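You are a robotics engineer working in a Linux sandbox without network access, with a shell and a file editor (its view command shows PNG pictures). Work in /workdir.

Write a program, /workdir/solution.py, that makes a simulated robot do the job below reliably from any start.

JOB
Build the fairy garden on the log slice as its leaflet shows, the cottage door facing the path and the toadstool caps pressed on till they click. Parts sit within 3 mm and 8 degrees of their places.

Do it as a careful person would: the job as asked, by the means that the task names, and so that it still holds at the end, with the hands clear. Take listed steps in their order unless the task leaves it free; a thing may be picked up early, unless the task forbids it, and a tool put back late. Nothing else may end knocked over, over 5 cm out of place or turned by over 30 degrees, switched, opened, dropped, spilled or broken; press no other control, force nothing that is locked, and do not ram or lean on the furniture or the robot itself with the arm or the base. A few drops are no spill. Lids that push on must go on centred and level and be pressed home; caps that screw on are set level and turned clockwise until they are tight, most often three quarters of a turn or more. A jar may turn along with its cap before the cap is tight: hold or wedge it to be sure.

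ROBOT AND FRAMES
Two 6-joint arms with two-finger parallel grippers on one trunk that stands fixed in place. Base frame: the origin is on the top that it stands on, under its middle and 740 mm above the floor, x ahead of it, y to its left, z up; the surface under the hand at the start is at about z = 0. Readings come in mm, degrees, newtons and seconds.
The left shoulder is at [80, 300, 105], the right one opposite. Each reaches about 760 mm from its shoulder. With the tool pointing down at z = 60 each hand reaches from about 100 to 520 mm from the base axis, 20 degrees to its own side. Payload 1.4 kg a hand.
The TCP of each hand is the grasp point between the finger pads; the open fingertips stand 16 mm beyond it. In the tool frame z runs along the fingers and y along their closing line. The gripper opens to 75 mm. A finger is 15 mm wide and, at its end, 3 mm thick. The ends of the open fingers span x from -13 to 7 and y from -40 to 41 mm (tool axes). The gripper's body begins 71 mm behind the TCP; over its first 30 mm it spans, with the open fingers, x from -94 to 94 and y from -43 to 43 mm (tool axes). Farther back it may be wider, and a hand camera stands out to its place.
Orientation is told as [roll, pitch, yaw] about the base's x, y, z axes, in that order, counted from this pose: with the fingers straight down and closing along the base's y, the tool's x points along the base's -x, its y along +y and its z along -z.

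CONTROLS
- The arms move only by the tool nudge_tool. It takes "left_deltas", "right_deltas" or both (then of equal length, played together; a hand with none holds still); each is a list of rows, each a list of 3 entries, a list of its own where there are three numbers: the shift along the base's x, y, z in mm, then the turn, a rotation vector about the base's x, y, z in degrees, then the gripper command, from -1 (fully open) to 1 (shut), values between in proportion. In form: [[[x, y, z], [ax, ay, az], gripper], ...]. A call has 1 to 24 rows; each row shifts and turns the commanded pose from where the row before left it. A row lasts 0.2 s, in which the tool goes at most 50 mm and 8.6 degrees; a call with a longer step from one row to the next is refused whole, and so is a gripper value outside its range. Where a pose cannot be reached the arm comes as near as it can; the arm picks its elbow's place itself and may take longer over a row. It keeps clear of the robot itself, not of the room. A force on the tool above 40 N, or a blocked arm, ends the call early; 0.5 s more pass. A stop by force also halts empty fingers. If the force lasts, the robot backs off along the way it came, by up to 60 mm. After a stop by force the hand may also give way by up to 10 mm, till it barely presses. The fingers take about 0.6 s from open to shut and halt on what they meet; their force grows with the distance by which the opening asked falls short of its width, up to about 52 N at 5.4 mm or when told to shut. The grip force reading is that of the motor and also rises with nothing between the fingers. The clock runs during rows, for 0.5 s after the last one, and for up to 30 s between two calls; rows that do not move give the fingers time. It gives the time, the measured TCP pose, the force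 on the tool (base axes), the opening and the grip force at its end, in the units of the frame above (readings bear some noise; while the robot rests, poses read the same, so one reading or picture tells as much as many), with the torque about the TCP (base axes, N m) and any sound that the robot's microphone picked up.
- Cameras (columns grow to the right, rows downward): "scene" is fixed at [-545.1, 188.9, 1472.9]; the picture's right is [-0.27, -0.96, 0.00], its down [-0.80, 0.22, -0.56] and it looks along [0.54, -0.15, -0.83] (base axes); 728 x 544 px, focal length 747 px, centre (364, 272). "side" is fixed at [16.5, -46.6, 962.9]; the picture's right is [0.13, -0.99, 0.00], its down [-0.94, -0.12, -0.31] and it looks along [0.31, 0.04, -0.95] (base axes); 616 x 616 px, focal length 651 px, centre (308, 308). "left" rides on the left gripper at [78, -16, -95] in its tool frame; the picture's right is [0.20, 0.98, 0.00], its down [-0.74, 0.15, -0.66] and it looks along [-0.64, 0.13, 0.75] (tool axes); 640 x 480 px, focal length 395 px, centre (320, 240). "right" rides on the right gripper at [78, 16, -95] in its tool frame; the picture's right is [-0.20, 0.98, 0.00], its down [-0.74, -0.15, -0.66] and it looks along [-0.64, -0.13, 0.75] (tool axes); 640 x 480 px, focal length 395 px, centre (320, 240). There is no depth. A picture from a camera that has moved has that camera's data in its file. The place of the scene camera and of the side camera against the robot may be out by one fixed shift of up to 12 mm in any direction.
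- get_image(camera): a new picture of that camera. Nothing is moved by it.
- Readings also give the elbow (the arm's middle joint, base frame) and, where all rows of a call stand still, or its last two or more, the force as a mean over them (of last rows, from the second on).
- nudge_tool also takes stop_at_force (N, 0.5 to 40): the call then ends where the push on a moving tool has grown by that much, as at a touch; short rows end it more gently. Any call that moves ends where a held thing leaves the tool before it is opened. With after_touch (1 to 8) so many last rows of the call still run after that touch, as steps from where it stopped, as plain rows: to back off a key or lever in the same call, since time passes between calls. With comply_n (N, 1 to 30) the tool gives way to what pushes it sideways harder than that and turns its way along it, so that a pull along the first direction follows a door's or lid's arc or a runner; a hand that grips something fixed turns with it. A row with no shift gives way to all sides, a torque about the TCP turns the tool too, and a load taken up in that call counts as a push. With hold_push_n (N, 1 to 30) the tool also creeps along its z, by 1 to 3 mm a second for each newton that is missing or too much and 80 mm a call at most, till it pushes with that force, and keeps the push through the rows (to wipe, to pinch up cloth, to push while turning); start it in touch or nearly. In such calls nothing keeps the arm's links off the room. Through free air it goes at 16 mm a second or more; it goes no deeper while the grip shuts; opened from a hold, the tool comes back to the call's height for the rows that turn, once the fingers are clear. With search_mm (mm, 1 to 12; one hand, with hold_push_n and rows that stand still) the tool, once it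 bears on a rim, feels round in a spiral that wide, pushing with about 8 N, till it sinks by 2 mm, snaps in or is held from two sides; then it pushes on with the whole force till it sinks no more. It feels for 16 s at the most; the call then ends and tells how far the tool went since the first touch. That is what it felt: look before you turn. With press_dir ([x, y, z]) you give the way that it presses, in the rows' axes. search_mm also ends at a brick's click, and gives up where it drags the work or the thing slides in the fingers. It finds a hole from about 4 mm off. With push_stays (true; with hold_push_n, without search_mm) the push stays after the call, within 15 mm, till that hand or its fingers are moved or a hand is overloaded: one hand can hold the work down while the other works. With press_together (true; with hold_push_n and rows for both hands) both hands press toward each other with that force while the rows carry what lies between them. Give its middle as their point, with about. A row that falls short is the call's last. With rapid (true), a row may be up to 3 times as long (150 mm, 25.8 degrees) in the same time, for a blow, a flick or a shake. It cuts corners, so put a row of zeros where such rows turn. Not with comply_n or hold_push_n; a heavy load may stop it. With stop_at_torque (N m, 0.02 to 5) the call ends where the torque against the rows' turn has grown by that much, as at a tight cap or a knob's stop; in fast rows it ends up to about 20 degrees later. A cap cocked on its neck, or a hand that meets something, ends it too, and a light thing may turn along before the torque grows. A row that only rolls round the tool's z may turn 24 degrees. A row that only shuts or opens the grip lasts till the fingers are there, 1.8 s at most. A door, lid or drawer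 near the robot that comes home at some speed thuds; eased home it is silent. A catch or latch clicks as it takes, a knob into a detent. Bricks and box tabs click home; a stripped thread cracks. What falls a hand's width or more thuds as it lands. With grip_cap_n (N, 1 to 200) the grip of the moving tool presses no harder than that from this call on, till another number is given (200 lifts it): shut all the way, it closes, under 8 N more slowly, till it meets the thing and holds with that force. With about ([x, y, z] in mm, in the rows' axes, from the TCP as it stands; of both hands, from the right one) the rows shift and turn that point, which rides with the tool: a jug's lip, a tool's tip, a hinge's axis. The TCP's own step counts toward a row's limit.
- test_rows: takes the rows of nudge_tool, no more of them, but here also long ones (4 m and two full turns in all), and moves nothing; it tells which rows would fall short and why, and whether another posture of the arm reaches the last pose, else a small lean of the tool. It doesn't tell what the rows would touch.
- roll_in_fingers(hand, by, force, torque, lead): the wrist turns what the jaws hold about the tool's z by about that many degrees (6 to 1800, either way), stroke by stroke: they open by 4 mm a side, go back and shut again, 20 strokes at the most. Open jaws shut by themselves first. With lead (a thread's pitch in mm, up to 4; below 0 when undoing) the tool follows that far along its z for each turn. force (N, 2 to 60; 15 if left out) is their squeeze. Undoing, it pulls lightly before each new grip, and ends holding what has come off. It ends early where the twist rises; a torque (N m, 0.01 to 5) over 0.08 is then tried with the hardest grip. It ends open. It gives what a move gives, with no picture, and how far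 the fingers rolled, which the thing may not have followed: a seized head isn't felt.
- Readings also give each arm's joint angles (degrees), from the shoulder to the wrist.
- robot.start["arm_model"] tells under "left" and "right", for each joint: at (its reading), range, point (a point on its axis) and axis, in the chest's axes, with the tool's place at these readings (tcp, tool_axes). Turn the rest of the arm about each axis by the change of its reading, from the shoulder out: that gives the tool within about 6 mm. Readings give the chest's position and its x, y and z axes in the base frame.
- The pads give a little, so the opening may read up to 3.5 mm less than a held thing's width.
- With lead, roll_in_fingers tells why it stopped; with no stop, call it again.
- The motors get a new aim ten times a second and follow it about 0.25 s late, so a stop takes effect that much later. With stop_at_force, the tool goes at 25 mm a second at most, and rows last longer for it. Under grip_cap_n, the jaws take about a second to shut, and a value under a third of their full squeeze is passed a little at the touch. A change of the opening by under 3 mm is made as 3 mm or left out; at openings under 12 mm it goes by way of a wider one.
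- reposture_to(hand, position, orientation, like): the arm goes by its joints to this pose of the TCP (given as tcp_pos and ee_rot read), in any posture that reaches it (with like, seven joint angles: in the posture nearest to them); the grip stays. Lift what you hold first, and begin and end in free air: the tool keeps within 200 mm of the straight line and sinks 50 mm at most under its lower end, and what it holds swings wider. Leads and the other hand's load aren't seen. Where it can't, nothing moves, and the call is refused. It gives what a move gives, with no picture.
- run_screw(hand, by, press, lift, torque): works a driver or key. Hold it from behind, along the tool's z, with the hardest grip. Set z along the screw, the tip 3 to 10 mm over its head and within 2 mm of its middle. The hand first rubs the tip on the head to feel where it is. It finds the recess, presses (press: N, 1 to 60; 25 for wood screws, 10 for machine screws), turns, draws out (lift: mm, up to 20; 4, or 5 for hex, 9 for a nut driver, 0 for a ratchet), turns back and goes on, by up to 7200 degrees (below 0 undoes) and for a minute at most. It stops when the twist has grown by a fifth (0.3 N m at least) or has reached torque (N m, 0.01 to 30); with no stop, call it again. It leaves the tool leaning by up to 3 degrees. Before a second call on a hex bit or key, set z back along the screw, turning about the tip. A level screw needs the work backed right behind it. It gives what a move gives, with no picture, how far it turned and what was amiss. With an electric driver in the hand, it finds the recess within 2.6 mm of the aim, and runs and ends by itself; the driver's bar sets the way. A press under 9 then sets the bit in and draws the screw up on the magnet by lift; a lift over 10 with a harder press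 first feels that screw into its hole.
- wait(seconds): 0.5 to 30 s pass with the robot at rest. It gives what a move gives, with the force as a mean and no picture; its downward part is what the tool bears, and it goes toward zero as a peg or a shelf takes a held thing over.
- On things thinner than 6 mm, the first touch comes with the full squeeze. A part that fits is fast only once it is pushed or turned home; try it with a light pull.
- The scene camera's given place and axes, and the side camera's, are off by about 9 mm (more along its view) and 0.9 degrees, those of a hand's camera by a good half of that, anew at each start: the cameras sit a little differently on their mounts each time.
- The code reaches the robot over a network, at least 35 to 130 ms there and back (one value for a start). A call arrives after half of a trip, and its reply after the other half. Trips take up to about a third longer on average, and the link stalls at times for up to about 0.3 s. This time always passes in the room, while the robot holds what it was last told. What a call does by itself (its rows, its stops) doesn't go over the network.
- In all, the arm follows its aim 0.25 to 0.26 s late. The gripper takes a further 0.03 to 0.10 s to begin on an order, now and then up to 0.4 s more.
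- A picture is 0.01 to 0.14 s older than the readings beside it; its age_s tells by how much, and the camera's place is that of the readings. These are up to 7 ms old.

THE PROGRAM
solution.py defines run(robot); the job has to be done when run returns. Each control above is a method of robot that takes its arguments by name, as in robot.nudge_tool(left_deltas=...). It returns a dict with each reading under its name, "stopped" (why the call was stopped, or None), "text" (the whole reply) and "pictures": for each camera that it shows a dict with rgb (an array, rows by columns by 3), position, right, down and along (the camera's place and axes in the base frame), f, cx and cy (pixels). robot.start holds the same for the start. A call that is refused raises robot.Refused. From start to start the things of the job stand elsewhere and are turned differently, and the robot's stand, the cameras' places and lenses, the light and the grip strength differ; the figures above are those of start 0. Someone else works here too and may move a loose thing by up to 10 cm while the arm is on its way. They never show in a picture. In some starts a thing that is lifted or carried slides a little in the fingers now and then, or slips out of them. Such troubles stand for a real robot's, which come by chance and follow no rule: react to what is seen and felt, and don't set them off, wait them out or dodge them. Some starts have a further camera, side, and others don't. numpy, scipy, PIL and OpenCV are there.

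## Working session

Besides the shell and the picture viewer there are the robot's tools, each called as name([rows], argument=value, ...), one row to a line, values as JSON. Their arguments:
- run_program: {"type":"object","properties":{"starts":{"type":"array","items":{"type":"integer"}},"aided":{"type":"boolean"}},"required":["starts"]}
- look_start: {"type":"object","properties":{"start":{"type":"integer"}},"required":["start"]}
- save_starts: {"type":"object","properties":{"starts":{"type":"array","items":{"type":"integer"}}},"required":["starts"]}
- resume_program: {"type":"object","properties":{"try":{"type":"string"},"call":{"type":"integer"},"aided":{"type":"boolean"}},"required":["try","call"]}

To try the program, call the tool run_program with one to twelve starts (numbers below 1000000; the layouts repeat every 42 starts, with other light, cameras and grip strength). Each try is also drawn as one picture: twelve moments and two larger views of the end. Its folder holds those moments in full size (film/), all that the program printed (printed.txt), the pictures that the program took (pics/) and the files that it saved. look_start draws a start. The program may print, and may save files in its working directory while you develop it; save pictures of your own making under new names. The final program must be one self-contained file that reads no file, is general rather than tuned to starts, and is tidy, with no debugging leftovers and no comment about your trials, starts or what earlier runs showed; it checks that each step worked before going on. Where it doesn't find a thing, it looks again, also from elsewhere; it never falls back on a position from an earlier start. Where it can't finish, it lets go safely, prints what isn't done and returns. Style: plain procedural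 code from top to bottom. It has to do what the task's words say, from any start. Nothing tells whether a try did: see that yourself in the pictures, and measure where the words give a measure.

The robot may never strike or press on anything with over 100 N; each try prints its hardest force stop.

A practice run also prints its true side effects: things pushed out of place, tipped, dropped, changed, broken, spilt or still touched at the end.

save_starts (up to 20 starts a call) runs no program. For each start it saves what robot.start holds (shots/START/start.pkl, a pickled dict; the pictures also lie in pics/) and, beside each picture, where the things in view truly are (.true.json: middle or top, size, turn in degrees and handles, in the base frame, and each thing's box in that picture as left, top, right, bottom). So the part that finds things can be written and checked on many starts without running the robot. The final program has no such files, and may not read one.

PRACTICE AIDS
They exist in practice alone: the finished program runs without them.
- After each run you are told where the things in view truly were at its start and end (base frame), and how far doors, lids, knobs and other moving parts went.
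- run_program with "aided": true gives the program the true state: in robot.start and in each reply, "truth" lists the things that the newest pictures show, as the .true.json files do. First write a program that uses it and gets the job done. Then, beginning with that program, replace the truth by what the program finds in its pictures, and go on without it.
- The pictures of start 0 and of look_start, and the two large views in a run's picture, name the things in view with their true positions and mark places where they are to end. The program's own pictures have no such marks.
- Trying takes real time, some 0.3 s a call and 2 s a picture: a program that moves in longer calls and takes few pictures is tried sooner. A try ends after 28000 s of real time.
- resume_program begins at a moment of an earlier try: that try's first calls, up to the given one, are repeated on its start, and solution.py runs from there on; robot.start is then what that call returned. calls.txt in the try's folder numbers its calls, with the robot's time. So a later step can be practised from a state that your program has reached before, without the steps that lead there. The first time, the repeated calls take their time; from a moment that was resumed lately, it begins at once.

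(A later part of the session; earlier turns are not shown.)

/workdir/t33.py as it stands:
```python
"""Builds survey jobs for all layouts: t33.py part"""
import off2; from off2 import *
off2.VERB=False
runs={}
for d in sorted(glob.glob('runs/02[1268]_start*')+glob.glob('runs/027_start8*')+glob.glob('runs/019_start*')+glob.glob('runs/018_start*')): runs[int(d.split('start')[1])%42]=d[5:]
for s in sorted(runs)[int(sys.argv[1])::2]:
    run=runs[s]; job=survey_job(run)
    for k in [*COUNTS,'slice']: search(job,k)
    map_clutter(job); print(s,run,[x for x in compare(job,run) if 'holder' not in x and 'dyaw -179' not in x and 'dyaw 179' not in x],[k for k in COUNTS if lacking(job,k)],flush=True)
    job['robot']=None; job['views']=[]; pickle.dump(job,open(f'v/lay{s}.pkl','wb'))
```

run_program(starts=[210017,210010,210011,210020,210023,210024,210025,210026,210027,210028,210029,210030])

```text
start 210017: the program ran to its end; ended at 1058 s after 895 calls; force stops 0; side effects: none; picture: runs/032_start210017/film.png
truly, at the start (base frame, mm): log slice middle [387.0, 129.0, 23.0], turned 137.0 degrees; fairy cottage middle [134.0, 176.0, 30.0], turned 55.0 degrees; cottage roof middle [112.0, 32.0, 19.0], turned -40.0 degrees; chimney pot middle [688.0, 456.0, 17.0], turned 160.0 degrees; toy lantern middle [588.0, 457.0, 49.0], turned -135.0 degrees; toadstool stem middle [431.0, 404.0, 24.0], turned -89.0 degrees; toadstool stem middle [356.0, 502.0, 24.0], turned 136.0 degrees; toadstool stem middle [260.0, 310.0, 24.0], turned 91.0 degrees; picket fence middle [185.0, -38.0, 31.0], turned -114.0 degrees; picket fence middle [225.0, -57.0, 31.0], turned -114.0 degrees; rose arch middle [265.0, -75.0, 50.0], turned -114.0 degrees; toadstool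 cap middle [552.0, 205.0, 10.0], turned -91.0 degrees; toadstool cap middle [663.0, 234.0, 10.0], turned 170.0 degrees; toadstool cap middle [764.0, 423.0, 10.0], turned 33.0 degrees; peg holder middle [528.0, 398.0, 10.0], turned -135.0 degrees; fence holder middle [225.0, -57.0, 10.0], turned -114.0 degrees
truly, at the end (base frame, mm): log slice middle [387.0, 129.0, 23.0], turned 137.0 degrees; fairy cottage middle [352.0, 91.0, 58.0], turned 136.0 degrees; cottage roof middle [351.0, 90.0, 99.0], turned -44.0 degrees; chimney pot middle [351.0, 90.0, 125.0], turned 67.0 degrees; toy lantern middle [351.0, 172.0, 67.0], turned 167.0 degrees; toadstool stem middle [445.0, 67.0, 51.0], turned -134.0 degrees; toadstool stem middle [397.0, 38.0, 51.0], turned 109.0 degrees; toadstool stem middle [296.0, 143.0, 51.0], turned 20.0 degrees; picket fence middle [475.0, 128.0, 49.0], turned -71.0 degrees; picket fence middle [379.0, 218.0, 49.0], turned 165.0 degrees; rose arch middle [447.0, 193.0, 68.0], turned -43.0 degrees; toadstool cap middle [397.0, 38.0, 76.0], turned -73.0 degrees; toadstool cap middle [445.0, 67.0, 76.0], turned 99.0 degrees; toadstool cap middle [296.0, 143.0, 76.0], turned -38.0 degrees; fence holder middle [222.0, -56.0, 10.0], turned -115.0 degrees; peg holder middle [528.0, 398.0, 10.0], turned -135.0 degrees
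Setback: the cottage isn't where it was
The garden is built.

start 210010: the program ran to its end; ended at 782 s after 719 calls; force stops 0; side effects: none; picture: runs/032_start210010/film.png
truly, at the start (base frame, mm): log slice middle [330.0, -62.0, 23.0], turned -93.0 degrees; fairy cottage middle [631.0, -256.0, 30.0], turned -23.0 degrees; cottage roof middle [265.0, -347.0, 19.0], turned -52.0 degrees; chimney pot middle [429.0, 175.0, 17.0], turned 173.0 degrees; toy lantern middle [239.0, 289.0, 49.0], turned -91.0 degrees; toadstool stem middle [329.0, 168.0, 24.0], turned -28.0 degrees; toadstool stem middle [143.0, 115.0, 24.0], turned 167.0 degrees; toadstool stem middle [404.0, 341.0, 24.0], turned 93.0 degrees; picket fence middle [344.0, -272.0, 31.0], turned -94.0 degrees; picket fence middle [388.0, -275.0, 31.0], turned -94.0 degrees; rose arch middle [432.0, -278.0, 50.0], turned -94.0 degrees; toadstool cap middle [335.0, 368.0, 10.0], turned -122.0 degrees; toadstool cap middle [379.0, 215.0, 10.0], turned -133.0 degrees; toadstool cap middle [139.0, -137.0, 10.0], turned 65.0 degrees; fence holder middle [388.0, -275.0, 10.0], turned -94.0 degrees; peg holder middle [237.0, 205.0, 10.0], turned -91.0 degrees
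truly, at the end (base frame, mm): log slice middle [330.0, -62.0, 23.0], turned -93.0 degrees; fairy cottage middle [383.0, -64.0, 58.0], turned -93.0 degrees; cottage roof middle [382.0, -64.0, 99.0], turned 87.0 degrees; chimney pot middle [382.0, -63.0, 125.0], turned 161.0 degrees; toy lantern middle [321.0, -118.0, 67.0], turned 177.0 degrees; toadstool stem middle [340.0, 21.0, 51.0], turned -5.0 degrees; toadstool stem middle [378.0, -141.0, 51.0], turned 97.0 degrees; toadstool stem middle [394.0, 5.0, 51.0], turned 14.0 degrees; picket fence middle [274.0, 7.0, 49.0], turned -121.0 degrees; picket fence middle [268.0, -126.0, 49.0], turned -65.0 degrees; rose arch middle [242.0, -58.0, 68.0], turned -93.0 degrees; toadstool cap middle [340.0, 21.0, 76.0], turned -158.0 degrees; toadstool cap middle [394.0, 5.0, 76.0], turned -165.0 degrees; toadstool cap middle [378.0, -141.0, 76.0], turned 46.0 degrees; peg holder middle [237.0, 205.0, 10.0], turned -91.0 degrees; fence holder middle [388.0, -275.0, 10.0], turned -94.0 degrees
The garden is built.

start 210011: the program ran to its end; ended at 874 s after 761 calls; force stops 0; side effects: none; picture: runs/032_start210011/film.png
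truly, at the start (base frame, mm): log slice middle [254.0, -85.0, 23.0], turned -74.0 degrees; fairy cottage middle [187.0, -324.0, 30.0], turned 121.0 degrees; cottage roof middle [350.0, -441.0, 19.0], turned 99.0 degrees; chimney pot middle [402.0, 202.0, 17.0], turned 158.0 degrees; toy lantern middle [219.0, 310.0, 49.0], turned -93.0 degrees; toadstool stem middle [363.0, 197.0, 24.0], turned -48.0 degrees; toadstool stem middle [118.0, 147.0, 24.0], turned -15.0 degrees; toadstool stem middle [511.0, 152.0, 24.0], turned 144.0 degrees; picket fence middle [364.0, -309.0, 31.0], turned -100.0 degrees; picket fence middle [407.0, -317.0, 31.0], turned -100.0 degrees; rose arch middle [451.0, -325.0, 50.0], turned -100.0 degrees; toadstool cap middle [452.0, 66.0, 10.0], turned -165.0 degrees; toadstool cap middle [437.0, 139.0, 10.0], turned 107.0 degrees; toadstool cap middle [509.0, 215.0, 10.0], turned -127.0 degrees; fence holder middle [407.0, -317.0, 10.0], turned -100.0 degrees; peg holder middle [215.0, 227.0, 10.0], turned -93.0 degrees
truly, at the end (base frame, mm): log slice middle [254.0, -85.0, 23.0], turned -74.0 degrees; fairy cottage middle [304.0, -71.0, 58.0], turned -74.0 degrees; cottage roof middle [304.0, -71.0, 99.0], turned -74.0 degrees; chimney pot middle [305.0, -71.0, 125.0], turned 117.0 degrees; toy lantern middle [264.0, -140.0, 67.0], turned 164.0 degrees; toadstool stem middle [291.0, -1.0, 51.0], turned -74.0 degrees; toadstool stem middle [236.0, -3.0, 51.0], turned 48.0 degrees; toadstool stem middle [325.0, -143.0, 51.0], turned 123.0 degrees; picket fence middle [178.0, -38.0, 49.0], turned -102.0 degrees; picket fence middle [216.0, -164.0, 49.0], turned -46.0 degrees; rose arch middle [169.0, -110.0, 68.0], turned -74.0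 degrees; toadstool cap middle [325.0, -143.0, 76.0], turned 172.0 degrees; toadstool cap middle [291.0, -1.0, 76.0], turned 48.0 degrees; toadstool cap middle [236.0, -3.0, 76.0], turned -160.0 degrees; peg holder middle [215.0, 227.0, 10.0], turned -93.0 degrees; fence holder middle [407.0, -317.0, 10.0], turned -100.0 degrees
The garden is built.

start 210020: the program ran to its end; ended at 805 s after 745 calls; force stops 0; side effects: none; picture: runs/032_start210020/film.png
truly, at the start (base frame, mm): log slice middle [349.0, -182.0, 23.0], turned -1.0 degrees; fairy cottage middle [216.0, -363.0, 30.0], turned -164.0 degrees; cottage roof middle [226.0, -498.0, 19.0], turned 84.0 degrees; chimney pot middle [454.0, 138.0, 17.0], turned -103.0 degrees; toy lantern middle [110.0, 145.0, 49.0], turned -69.0 degrees; toadstool stem middle [198.0, 256.0, 24.0], turned -76.0 degrees; toadstool stem middle [179.0, -216.0, 24.0], turned -143.0 degrees; toadstool stem middle [373.0, 63.0, 24.0], turned -29.0 degrees; picket fence middle [324.0, -383.0, 31.0], turned -87.0 degrees; picket fence middle [368.0, -380.0, 31.0], turned -87.0 degrees; rose arch middle [412.0, -378.0, 50.0], turned -87.0 degrees; toadstool cap middle [368.0, 4.0, 10.0], turned -3.0 degrees; toadstool cap middle [309.0, 120.0, 10.0], turned 12.0 degrees; toadstool cap middle [335.0, 189.0, 10.0], turned -71.0 degrees; fence holder middle [368.0, -380.0, 10.0], turned -87.0 degrees; handle bar middle [382.0, 490.0, 32.0], turned -84.0 degrees
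truly, at the end (base frame, mm): log slice middle [349.0, -182.0, 23.0], turned -1.0 degrees; fairy cottage middle [349.0, -130.0, 58.0], turned 0.0 degrees; cottage roof middle [349.0, -129.0, 99.0], turned 180.0 degrees; chimney pot middle [349.0, -129.0, 125.0], turned -146.0 degrees; toy lantern middle [405.0, -189.0, 67.0], turned -137.0 degrees; toadstool stem middle [426.0, -131.0, 51.0], turned -62.0 degrees; toadstool stem middle [280.0, -120.0, 51.0], turned 10.0 degrees; toadstool stem middle [265.0, -174.0, 51.0], turned 14.0 degrees; picket fence middle [281.0, -239.0, 49.0], turned -29.0 degrees; picket fence middle [413.0, -243.0, 49.0], turned 27.0 degrees; rose arch middle [347.0, -270.0, 68.0], turned -2.0 degrees; toadstool cap middle [280.0, -120.0, 76.0], turned -37.0 degrees; toadstool cap middle [265.0, -174.0, 76.0], turned -21.0 degrees; toadstool cap middle [426.0, -131.0, 76.0], turned -54.0 degrees; thumb nut middle [292.0, 470.0, 7.0], turned -90.0 degrees; fence holder middle [368.0, -380.0, 10.0], turned -87.0 degrees
The garden is built.

start 210023: the program ran to its end; ended at 887 s after 713 calls; force stops 0; side effects: none; picture: runs/032_start210023/film.png
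truly, at the start (base frame, mm): log slice middle [249.0, -192.0, 23.0], turned 1.0 degrees; fairy cottage middle [279.0, -543.0, 30.0], turned -24.0 degrees; cottage roof middle [183.0, -421.0, 19.0], turned 147.0 degrees; chimney pot middle [177.0, 163.0, 17.0], turned 104.0 degrees; toy lantern middle [242.0, 189.0, 49.0], turned -90.0 degrees; toadstool stem middle [321.0, 158.0, 24.0], turned -17.0 degrees; toadstool stem middle [112.0, -1.0, 24.0], turned -12.0 degrees; toadstool stem middle [451.0, -81.0, 24.0], turned -81.0 degrees; picket fence middle [357.0, -400.0, 31.0], turned -99.0 degrees; picket fence middle [401.0, -407.0, 31.0], turned -99.0 degrees; rose arch middle [444.0, -414.0, 50.0], turned -99.0 degrees; toadstool cap middle [119.0, 190.0, 10.0], turned -93.0 degrees; toadstool cap middle [451.0, 34.0, 10.0], turned -50.0 degrees; toadstool cap middle [470.0, 122.0, 10.0], turned 137.0 degrees; fence holder middle [401.0, -407.0, 10.0], turned -99.0 degrees; fairy garden leaflet middle [610.0, -256.0, 133.0], turned -84.0 degrees
truly, at the end (base frame, mm): log slice middle [249.0, -192.0, 23.0], turned 1.0 degrees; fairy cottage middle [248.0, -139.0, 58.0], turned 1.0 degrees; cottage roof middle [249.0, -138.0, 99.0], turned 1.0 degrees; chimney pot middle [249.0, -138.0, 125.0], turned 74.0 degrees; toy lantern middle [305.0, -197.0, 67.0], turned -149.0 degrees; toadstool stem middle [165.0, -186.0, 51.0], turned -88.0 degrees; toadstool stem middle [178.0, -132.0, 51.0], turned 75.0 degrees; toadstool stem middle [325.0, -139.0, 51.0], turned 139.0 degrees; picket fence middle [183.0, -251.0, 49.0], turned -28.0 degrees; picket fence middle [315.0, -250.0, 49.0], turned 28.0 degrees; rose arch middle [250.0, -280.0, 68.0], turned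 1.0 degrees; toadstool cap middle [325.0, -139.0, 76.0], turned 16.0 degrees; toadstool cap middle [165.0, -186.0, 76.0], turned -80.0 degrees; toadstool cap middle [178.0, -132.0, 76.0], turned 90.0 degrees; thumb nut middle [292.0, 470.0, 7.0], turned -90.0 degrees; fence holder middle [400.0, -407.0, 10.0], turned -99.0 degrees
The garden is built.

start 210024: the program ran to its end; ended at 940 s after 848 calls; force stops 0; side effects: none; picture: runs/032_start210024/film.png
truly, at the start (base frame, mm): log slice middle [423.0, 153.0, 23.0], turned -135.0 degrees; fairy cottage middle [133.0, 70.0, 30.0], turned 52.0 degrees; cottage roof middle [264.0, 57.0, 19.0], turned -129.0 degrees; chimney pot middle [338.0, 409.0, 8.0], turned -95.0 degrees; toy lantern middle [448.0, 549.0, 49.0], turned -113.0 degrees; toadstool stem middle [611.0, 363.0, 24.0], turned -147.0 degrees; toadstool stem middle [291.0, 313.0, 24.0], turned 102.0 degrees; toadstool stem middle [733.0, 268.0, 24.0], turned -65.0 degrees; picket fence middle [239.0, -67.0, 31.0], turned -152.0 degrees; picket fence middle [259.0, -106.0, 31.0], turned -152.0 degrees; rose arch middle [280.0, -145.0, 50.0], turned -152.0 degrees; toadstool cap middle [713.0, 372.0, 10.0], turned -100.0 degrees; toadstool cap middle [535.0, 581.0, 10.0], turned -7.0 degrees; toadstool cap middle [528.0, 347.0, 10.0], turned -19.0 degrees; peg holder middle [416.0, 471.0, 10.0], turned -113.0 degrees; fence holder middle [259.0, -106.0, 10.0], turned -152.0 degrees
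truly, at the end (base frame, mm): log slice middle [423.0, 153.0, 23.0], turned -135.0 degrees; fairy cottage middle [459.0, 116.0, 58.0], turned -135.0 degrees; cottage roof middle [458.0, 115.0, 99.0], turned -135.0 degrees; chimney pot middle [458.0, 115.0, 125.0], turned -4.0 degrees; toy lantern middle [379.0, 118.0, 67.0], turned -176.0 degrees; toadstool stem middle [487.0, 207.0, 51.0], turned -177.0 degrees; toadstool stem middle [514.0, 160.0, 51.0], turned -18.0 degrees; toadstool stem middle [406.0, 62.0, 51.0], turned -80.0 degrees; picket fence middle [428.0, 241.0, 49.0], turned -163.0 degrees; picket fence middle [335.0, 148.0, 49.0], turned -107.0 degrees; rose arch middle [360.0, 215.0, 68.0], turned -135.0 degrees; toadstool cap middle [406.0, 62.0, 76.0], turned -102.0 degrees; toadstool cap middle [487.0, 207.0, 76.0], turned -34.0 degrees; toadstool cap middle [514.0, 160.0, 76.0], turned -105.0 degrees; peg holder middle [416.0, 471.0, 10.0], turned -113.0 degrees; fence holder middle [258.0, -106.0, 10.0], turned -152.0 degrees
Setback: the stem isn't where it was
Setback: the cap isn't where it was
The garden is built.

start 210025: the program ran to its end; ended at 935 s after 756 calls; force stops 0; side effects: none; picture: runs/032_start210025/film.png
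truly, at the start (base frame, mm): log slice middle [265.0, -195.0, 23.0], turned 90.0 degrees; fairy cottage middle [249.0, -397.0, 30.0], turned 174.0 degrees; cottage roof middle [211.0, -533.0, 19.0], turned 85.0 degrees; chimney pot middle [202.0, 72.0, 17.0], turned -101.0 degrees; toy lantern middle [263.0, 191.0, 49.0], turned -90.0 degrees; toadstool stem middle [416.0, 86.0, 24.0], turned -123.0 degrees; toadstool stem middle [77.0, 85.0, 24.0], turned -60.0 degrees; toadstool stem middle [234.0, -30.0, 24.0], turned -22.0 degrees; picket fence middle [353.0, -414.0, 31.0], turned -84.0 degrees; picket fence middle [397.0, -409.0, 31.0], turned -84.0 degrees; rose arch middle [440.0, -405.0, 50.0], turned -84.0 degrees; toadstool cap middle [335.0, -8.0, 10.0], turned 21.0 degrees; toadstool cap middle [153.0, 15.0, 10.0], turned -13.0 degrees; toadstool cap middle [111.0, 167.0, 10.0], turned -53.0 degrees; fence holder middle [397.0, -409.0, 10.0], turned -84.0 degrees; fairy garden leaflet middle [591.0, -226.0, 133.0], turned -94.0 degrees
truly, at the end (base frame, mm): log slice middle [265.0, -195.0, 23.0], turned 90.0 degrees; fairy cottage middle [213.0, -196.0, 58.0], turned 90.0 degrees; cottage roof middle [212.0, -196.0, 99.0], turned -90.0 degrees; chimney pot middle [212.0, -196.0, 125.0], turned -136.0 degrees; toy lantern middle [271.0, -139.0, 67.0], turned -151.0 degrees; toadstool stem middle [213.0, -119.0, 51.0], turned -131.0 degrees; toadstool stem middle [260.0, -279.0, 51.0], turned -167.0 degrees; toadstool stem middle [206.0, -265.0, 51.0], turned -21.0 degrees; picket fence middle [324.0, -261.0, 49.0], turned 62.0 degrees; picket fence middle [323.0, -129.0, 49.0], turned 118.0 degrees; rose arch middle [353.0, -195.0, 68.0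], turned 90.0 degrees; toadstool cap middle [260.0, -279.0, 76.0], turned 38.0 degrees; toadstool cap middle [206.0, -265.0, 76.0], turned -31.0 degrees; toadstool cap middle [213.0, -119.0, 76.0], turned 127.0 degrees; thumb nut middle [292.0, 470.0, 7.0], turned -90.0 degrees; fence holder middle [396.0, -409.0, 10.0], turned -84.0 degrees
Setback: the cap isn't where it was
The garden is built.

start 210026: the program ran to its end; ended at 926 s after 816 calls; force stops 0; side effects: none; picture: runs/032_start210026/film.png
truly, at the start (base frame, mm): log slice middle [290.0, -58.0, 23.0], turned 89.0 degrees; fairy cottage middle [291.0, -437.0, 30.0], turned -97.0 degrees; cottage roof middle [241.0, -284.0, 19.0], turned -153.0 degrees; chimney pot middle [328.0, 234.0, 17.0], turned 83.0 degrees; toadstool stem middle [125.0, 12.0, 24.0], turned -51.0 degrees; toadstool stem middle [190.0, 184.0, 24.0], turned 9.0 degrees; toadstool stem middle [149.0, 148.0, 24.0], turned -40.0 degrees; picket fence middle [336.0, -300.0, 31.0], turned -71.0 degrees; picket fence middle [377.0, -286.0, 31.0], turned -71.0 degrees; rose arch middle [419.0, -272.0, 50.0], turned -71.0 degrees; toadstool cap middle [447.0, -83.0, 10.0], turned -92.0 degrees; toadstool cap middle [436.0, 223.0, 10.0], turned -13.0 degrees; toadstool cap middle [399.0, 124.0, 10.0], turned 16.0 degrees; fence holder middle [377.0, -286.0, 10.0], turned -71.0 degrees; peg holder middle [249.0, 185.0, 10.0], turned -90.0 degrees; fairy garden leaflet middle [591.0, -132.0, 133.0], turned -89.0 degrees
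truly, at the end (base frame, mm): log slice middle [290.0, -58.0, 23.0], turned 89.0 degrees; fairy cottage middle [238.0, -57.0, 58.0], turned 89.0 degrees; cottage roof middle [238.0, -58.0, 99.0], turned -91.0 degrees; chimney pot middle [238.0, -58.0, 125.0], turned 96.0 degrees; toy lantern middle [297.0, -2.0, 67.0], turned -92.0 degrees; toadstool stem middle [229.0, -127.0, 51.0], turned -2.0 degrees; toadstool stem middle [239.0, 19.0, 51.0], turned 165.0 degrees; toadstool stem middle [283.0, -142.0, 51.0], turned -77.0 degrees; picket fence middle [348.0, -124.0, 49.0], turned -119.0 degrees; picket fence middle [350.0, 8.0, 49.0], turned 117.0 degrees; rose arch middle [378.0, -59.0, 68.0], turned -91.0 degrees; toadstool cap middle [239.0, 19.0, 76.0], turned -92.0 degrees; toadstool cap middle [283.0, -142.0, 76.0], turned 18.0 degrees; toadstool cap middle [229.0, -127.0, 76.0], turned 49.0 degrees; peg holder middle [249.0, 185.0, 10.0], turned -90.0 degrees; fence holder middle [377.0, -286.0, 10.0], turned -71.0 degrees
Setback: the cottage isn't where it was
The garden is built.

start 210027: the program ran to its end; ended at 839 s after 736 calls; force stops 0; side effects: none; picture: runs/032_start210027/film.png
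truly, at the start (base frame, mm): log slice middle [311.0, -143.0, 23.0], turned -89.0 degrees; fairy cottage middle [404.0, -502.0, 30.0], turned -151.0 degrees; cottage roof middle [139.0, -434.0, 19.0], turned 145.0 degrees; chimney pot middle [317.0, 80.0, 8.0], turned -83.0 degrees; toy lantern middle [255.0, 186.0, 49.0], turned -81.0 degrees; toadstool stem middle [350.0, 92.0, 24.0], turned 51.0 degrees; toadstool stem middle [146.0, -69.0, 24.0], turned -89.0 degrees; toadstool stem middle [197.0, 200.0, 24.0], turned -140.0 degrees; picket fence middle [263.0, -350.0, 31.0], turned -123.0 degrees; picket fence middle [300.0, -374.0, 31.0], turned -123.0 degrees; rose arch middle [337.0, -399.0, 50.0], turned -123.0 degrees; toadstool cap middle [359.0, 181.0, 10.0], turned 24.0 degrees; toadstool cap middle [142.0, 107.0, 10.0], turned -15.0 degrees; toadstool cap middle [155.0, 256.0, 10.0], turned 67.0 degrees; fence holder middle [300.0, -374.0, 10.0], turned -123.0 degrees; handle bar middle [382.0, 490.0, 32.0], turned -84.0 degrees
truly, at the end (base frame, mm): log slice middle [311.0, -143.0, 23.0], turned -89.0 degrees; fairy cottage middle [362.0, -142.0, 58.0], turned -88.0 degrees; cottage roof middle [362.0, -142.0, 99.0], turned 92.0 degrees; chimney pot middle [361.0, -142.0, 125.0], turned -69.0 degrees; toy lantern middle [306.0, -199.0, 67.0], turned -137.0 degrees; toadstool stem middle [315.0, -60.0, 51.0], turned 8.0 degrees; toadstool stem middle [369.0, -72.0, 51.0], turned -121.0 degrees; toadstool stem middle [364.0, -218.0, 51.0], turned -163.0 degrees; picket fence middle [250.0, -79.0, 49.0], turned -117.0 degrees; picket fence middle [253.0, -211.0, 49.0], turned -60.0 degrees; rose arch middle [222.0, -146.0, 68.0], turned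 -89.0 degrees; toadstool cap middle [315.0, -60.0, 76.0], turned 27.0 degrees; toadstool cap middle [369.0, -72.0, 76.0], turned -27.0 degrees; toadstool cap middle [364.0, -218.0, 76.0], turned -7.0 degrees; fence holder middle [299.0, -374.0, 10.0], turned -123.0 degrees; thumb nut middle [292.0, 470.0, 7.0], turned -90.0 degrees
The garden is built.

start 210028: the program ran to its end; ended at 931 s after 799 calls; force stops 0; side effects: none; picture: runs/032_start210028/film.png
truly, at the start (base frame, mm): log slice middle [332.0, -37.0, 23.0], turned 89.0 degrees; fairy cottage middle [377.0, -362.0, 30.0], turned 146.0 degrees; cottage roof middle [192.0, -388.0, 19.0], turned 30.0 degrees; chimney pot middle [115.0, 14.0, 17.0], turned 123.0 degrees; toy lantern middle [242.0, 289.0, 49.0], turned -90.0 degrees; toadstool stem middle [373.0, 325.0, 24.0], turned -140.0 degrees; toadstool stem middle [309.0, 118.0, 24.0], turned 155.0 degrees; toadstool stem middle [367.0, 159.0, 24.0], turned 39.0 degrees; picket fence middle [337.0, -229.0, 31.0], turned -106.0 degrees; picket fence middle [380.0, -241.0, 31.0], turned -106.0 degrees; rose arch middle [422.0, -253.0, 50.0], turned -106.0 degrees; toadstool cap middle [164.0, 320.0, 10.0], turned 169.0 degrees; toadstool cap middle [404.0, 237.0, 10.0], turned -155.0 degrees; toadstool cap middle [339.0, 236.0, 10.0], turned -52.0 degrees; fence holder middle [380.0, -241.0, 10.0], turned -106.0 degrees; peg holder middle [242.0, 205.0, 10.0], turned -90.0 degrees
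truly, at the end (base frame, mm): log slice middle [332.0, -37.0, 23.0], turned 89.0 degrees; fairy cottage middle [280.0, -36.0, 58.0], turned 90.0 degrees; cottage roof middle [280.0, -36.0, 99.0], turned 90.0 degrees; chimney pot middle [281.0, -36.0, 125.0], turned 92.0 degrees; toy lantern middle [339.0, 19.0, 67.0], turned -76.0 degrees; toadstool stem middle [281.0, 40.0, 51.0], turned -4.0 degrees; toadstool stem middle [271.0, -106.0, 51.0], turned -167.0 degrees; toadstool stem middle [324.0, -121.0, 51.0], turned 93.0 degrees; picket fence middle [390.0, -104.0, 49.0], turned -119.0 degrees; picket fence middle [392.0, 28.0, 49.0], turned -63.0 degrees; rose arch middle [420.0, -38.0, 68.0], turned -91.0 degrees; toadstool cap middle [281.0, 40.0, 76.0], turned 173.0 degrees; toadstool cap middle [324.0, -121.0, 76.0], turned -107.0 degrees; toadstool cap middle [271.0, -106.0, 76.0], turned -34.0 degrees; peg holder middle [242.0, 205.0, 10.0], turned -90.0 degrees; fence holder middle [379.0, -241.0, 10.0], turned -106.0 degrees
Setback: the cottage isn't where it was
The garden is built.

start 210029: the program ran to its end; ended at 872 s after 757 calls; force stops 0; side effects: none; picture: runs/032_start210029/film.png
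truly, at the start (base frame, mm): log slice middle [281.0, -189.0, 23.0], turned 86.0 degrees; fairy cottage middle [298.0, -506.0, 30.0], turned 6.0 degrees; cottage roof middle [114.0, -490.0, 19.0], turned -115.0 degrees; chimney pot middle [186.0, 106.0, 17.0], turned 36.0 degrees; toy lantern middle [242.0, 189.0, 49.0], turned -90.0 degrees; toadstool stem middle [348.0, 88.0, 24.0], turned 98.0 degrees; toadstool stem middle [275.0, 276.0, 24.0], turned -94.0 degrees; toadstool stem middle [153.0, 18.0, 24.0], turned 112.0 degrees; picket fence middle [310.0, -389.0, 31.0], turned -96.0 degrees; picket fence middle [353.0, -394.0, 31.0], turned -96.0 degrees; rose arch middle [397.0, -399.0, 50.0], turned -96.0 degrees; toadstool cap middle [352.0, 201.0, 10.0], turned 125.0 degrees; toadstool cap middle [527.0, 73.0, 10.0], turned 101.0 degrees; toadstool cap middle [359.0, 27.0, 10.0], turned -137.0 degrees; fence holder middle [353.0, -394.0, 10.0], turned -96.0 degrees; fairy garden leaflet middle [587.0, -190.0, 133.0], turned -94.0 degrees
truly, at the end (base frame, mm): log slice middle [281.0, -189.0, 23.0], turned 86.0 degrees; fairy cottage middle [229.0, -186.0, 58.0], turned 86.0 degrees; cottage roof middle [229.0, -185.0, 99.0], turned 86.0 degrees; chimney pot middle [229.0, -185.0, 125.0], turned 6.0 degrees; toy lantern middle [291.0, -134.0, 67.0], turned -155.0 degrees; toadstool stem middle [270.0, -273.0, 51.0], turned 78.0 degrees; toadstool stem middle [234.0, -110.0, 51.0], turned -155.0 degrees; toadstool stem middle [217.0, -255.0, 51.0], turned 107.0 degrees; picket fence middle [335.0, -259.0, 49.0], turned -122.0 degrees; picket fence middle [344.0, -127.0, 49.0], turned -66.0 degrees; rose arch middle [369.0, -196.0, 68.0], turned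 -94.0 degrees; toadstool cap middle [270.0, -273.0, 76.0], turned 46.0 degrees; toadstool cap middle [234.0, -110.0, 76.0], turned 93.0 degrees; toadstool cap middle [217.0, -255.0, 76.0], turned -110.0 degrees; fence holder middle [353.0, -394.0, 10.0], turned -96.0 degrees; thumb nut middle [292.0, 470.0, 7.0], turned -90.0 degrees
Setback: the roof isn't where it was
Setback: the fence slipped out of the fingers
The garden is built.

start 210030: the program ran to its end; ended at 736 s after 721 calls; force stops 0; side effects: none; picture: runs/032_start210030/film.png
truly, at the start (base frame, mm): log slice middle [409.0, 140.0, 23.0], turned -132.0 degrees; fairy cottage middle [189.0, 298.0, 30.0], turned -101.0 degrees; cottage roof middle [213.0, -215.0, 19.0], turned -139.0 degrees; chimney pot middle [499.0, 266.0, 17.0], turned -18.0 degrees; toy lantern middle [588.0, 457.0, 49.0], turned -135.0 degrees; toadstool stem middle [598.0, 549.0, 24.0], turned -123.0 degrees; toadstool stem middle [528.0, 237.0, 24.0], turned -86.0 degrees; toadstool stem middle [208.0, 167.0, 24.0], turned 95.0 degrees; picket fence middle [229.0, -35.0, 31.0], turned -136.0 degrees; picket fence middle [259.0, -66.0, 31.0], turned -136.0 degrees; rose arch middle [290.0, -98.0, 50.0], turned -136.0 degrees; toadstool cap middle [389.0, 412.0, 10.0], turned -37.0 degrees; toadstool cap middle [516.0, 494.0, 10.0], turned 86.0 degrees; toadstool cap middle [638.0, 320.0, 10.0], turned -177.0 degrees; fence holder middle [259.0, -66.0, 10.0], turned -136.0 degrees; fairy garden leaflet middle [667.0, -9.0, 133.0], turned -139.0 degrees
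truly, at the end (base frame, mm): log slice middle [409.0, 140.0, 23.0], turned -132.0 degrees; fairy cottage middle [447.0, 104.0, 58.0], turned -132.0 degrees; cottage roof middle [446.0, 104.0, 99.0], turned -132.0 degrees; chimney pot middle [446.0, 104.0, 125.0], turned -31.0 degrees; toy lantern middle [367.0, 103.0, 67.0], turned 175.0 degrees; toadstool stem middle [396.0, 48.0, 51.0], turned -142.0 degrees; toadstool stem middle [500.0, 151.0, 51.0], turned -126.0 degrees; toadstool stem middle [471.0, 198.0, 51.0], turned 102.0 degrees; picket fence middle [410.0, 228.0, 49.0], turned -160.0 degrees; picket fence middle [320.0, 131.0, 49.0], turned -105.0 degrees; rose arch middle [344.0, 199.0, 68.0], turned -132.0 degrees; toadstool cap middle [500.0, 151.0, 76.0], turned -54.0 degrees; toadstool cap middle [471.0, 198.0, 76.0], turned 43.0 degrees; toadstool cap middle [396.0, 48.0, 76.0], turned 174.0 degrees; pump barrel middle [-143.0, -360.0, 67.0], turned -135.0 degrees; fence holder middle [259.0, -66.0, 10.0], turned -136.0 degrees
The garden is built.
```

```bash
cd /workdir && cat st.py | head -30; python3 st.py 032 | cut -c1-200; wc -l v/plan_before.log; (python3 t33.py 0 > a.log 2>&1 &) ; timeout 570 python3 t33.py 1 > b.log 2>&1
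```

```text
"""Summary of the tries of a run: st.py 015"""
import sys,glob,re
for d in sorted(glob.glob(f'runs/{sys.argv[1]}_start*'),key=lambda d:int(d.split('start')[1])):
    L=open(d+'/say.txt').read().split('\n'); n=lambda w:sum(w in l for l in L)
    print(d[5:],L[-2],'| lowered',n(' lowered'),'seated',n(' seated'),'lineups',n('line up'),'relays',sum(' plan ' in l and l.endswith('False') for l in L),'veto',n(' veto'),'heard',[l.split(' ',2)[0]+l.split(':')[1] for l in L if ' heard' in l and 'snap' not in l])
    for l in L:
        if 'SETBACK' in l or 'Error' in l: print('     ',l[:170])
032_start210010 719 782s cpu 62.53 | lowered 13 seated 10 lineups 51 relays 0 veto 0 heard []
032_start210011 761 874s cpu 63.79 | lowered 13 seated 10 lineups 57 relays 0 veto 0 heard []
032_start210017 895 1058s cpu 100.37 | lowered 15 seated 11 lineups 66 relays 0 veto 0 heard []
      125 209s SETBACK the cottage isn't where it was
032_start210020 745 805s cpu 62.77 | lowered 13 seated 10 lineups 57 relays 0 veto 0 heard []
032_start210023 713 887s cpu 63.34 | lowered 13 seated 10 lineups 48 relays 0 veto 0 heard []
032_start210024 848 940s cpu 77.38 | lowered 14 seated 10 lineups 61 relays 0 veto 0 heard []
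      357 425s SETBACK the stem isn't where it was
      431 517s SETBACK the cap isn't where it was
032_start210025 756 935s cpu 77.73 | lowered 14 seated 10 lineups 49 relays 0 veto 0 heard []
      361 470s SETBACK the cap isn't where it was
032_start210026 816 926s cpu 73.59 | lowered 14 seated 11 lineups 57 relays 0 veto 0 heard []
      85 151s SETBACK the cottage isn't where it was
032_start210027 736 839s cpu 78.47 | lowered 13 seated 10 lineups 44 relays 1 veto 0 heard []
032_start210028 799 931s cpu 73.94 | lowered 14 seated 11 lineups 59 relays 0 veto 0 heard []
      92 161s SETBACK the cottage isn't where it was
032_start210029 757 872s cpu 68.93 | lowered 13 seated 10 lineups 48 relays 0 veto 0 heard []
      143 210s SETBACK the roof isn't where it was
      632 718s SETBACK the fence slipped out of the fingers
032_start210030 721 736s cpu 56.23 | lowered 13 seated 10 lineups 48 relays 0 veto 0 heard []
42 v/plan_before.log
```

```bash
cd /workdir && for s in 210017 210026 210028 210024 210025 210029; do echo $s; grep " plan \|SETBACK" runs/032_start$s/say.txt | grep -B1 -A1 "isn't where" | cut -c1-90; done; sleep 30; cat a.log b.log | sort -n | grep -v "\] \[\]$\|'\] \[\]$" ; cat a.log b.log | wc -l;  cat a.log b.log | grep -c "OFF\|MISS\|FALSE"; cat a.log b.log | grep "OFF\|MISS\|FALSE"
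```

```text
210017
84 159s plan [125.43, 175.24, 30.05] left 1.12 50 3.0 [0.0, 0.0, 0.0] True
125 209s SETBACK the cottage isn't where it was
144 238s plan [102.6, 31.72, 19.2] left 0.57 54.6 15.0 [0.0, 0.0, 0.0] True
210026
80 121s plan [300.88, -434.38, 30.05] right 0.47 44 9.0 [0.0, 0.0, 0.0] True
85 151s SETBACK the cottage isn't where it was
102 176s plan [359.76, -419.64, 30.05] right 2.1 44 21.0 [0.0, 0.0, 0.0] True
210028
84 149s plan [373.77, -358.64, 30.05] right 0.48 50 12.0 [0.0, 0.0, 0.0] True
92 161s SETBACK the cottage isn't where it was
113 202s plan [457.54, -408.9, 30.05] right 1.84 50 9.0 [0.0, 0.0, 0.0] True
210024
346 413s plan [737.13, 254.08, 23.5] left 5.55 16 51.0 [0.0, 0.0, 0.0] True
357 425s SETBACK the stem isn't where it was
374 452s plan [737.58, 253.97, 23.5] left 7.59 15 54.0 [0.0, 0.0, 0.0] True
424 507s plan [535.24, 337.32, 9.5] left 1.38 32 24.0 [0.0, 0.0, 0.0] True
431 517s SETBACK the cap isn't where it was
446 540s plan [535.73, 401.13, 9.5] left 1.71 32 18.0 [0.0, 0.0, 0.0] True
210025
351 449s plan [153.53, 10.78, 9.5] right 0.77 32 9.0 [0.0, 0.0, 0.0] True
361 470s SETBACK the cap isn't where it was
379 504s plan [89.17, 40.6, 9.5] right 0.94 32 6.0 [0.0, 0.0, 0.0] True
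210029
136 201s plan [116.02, -486.85, 19.2] right 0.9 54.6 9.0 [0.0, 0.0, 0.0] True
143 210s SETBACK the roof isn't where it was
161 236s plan [65.05, -561.3, 19.2] right 1.65 54.6 9.0 [0.0, 0.0, 0.0] True
35 022_start420035 ['gauge 7.1 1.57 err 1.0/1.9', 'MISS toadstool cap [15.0, 417.0, 10.0]'] ['cap']
41 021_start83 ['gauge 1.7 0.50 err 0.4/0.9', 'MISS toadstool stem [-65.0, -55.0, 24.0]'] ['stem']
42
2
35 022_start420035 ['gauge 7.1 1.57 err 1.0/1.9', 'MISS toadstool cap [15.0, 417.0, 10.0]'] ['cap']
41 021_start83 ['gauge 1.7 0.50 err 0.4/0.9', 'MISS toadstool stem [-65.0, -55.0, 24.0]'] ['stem']
```

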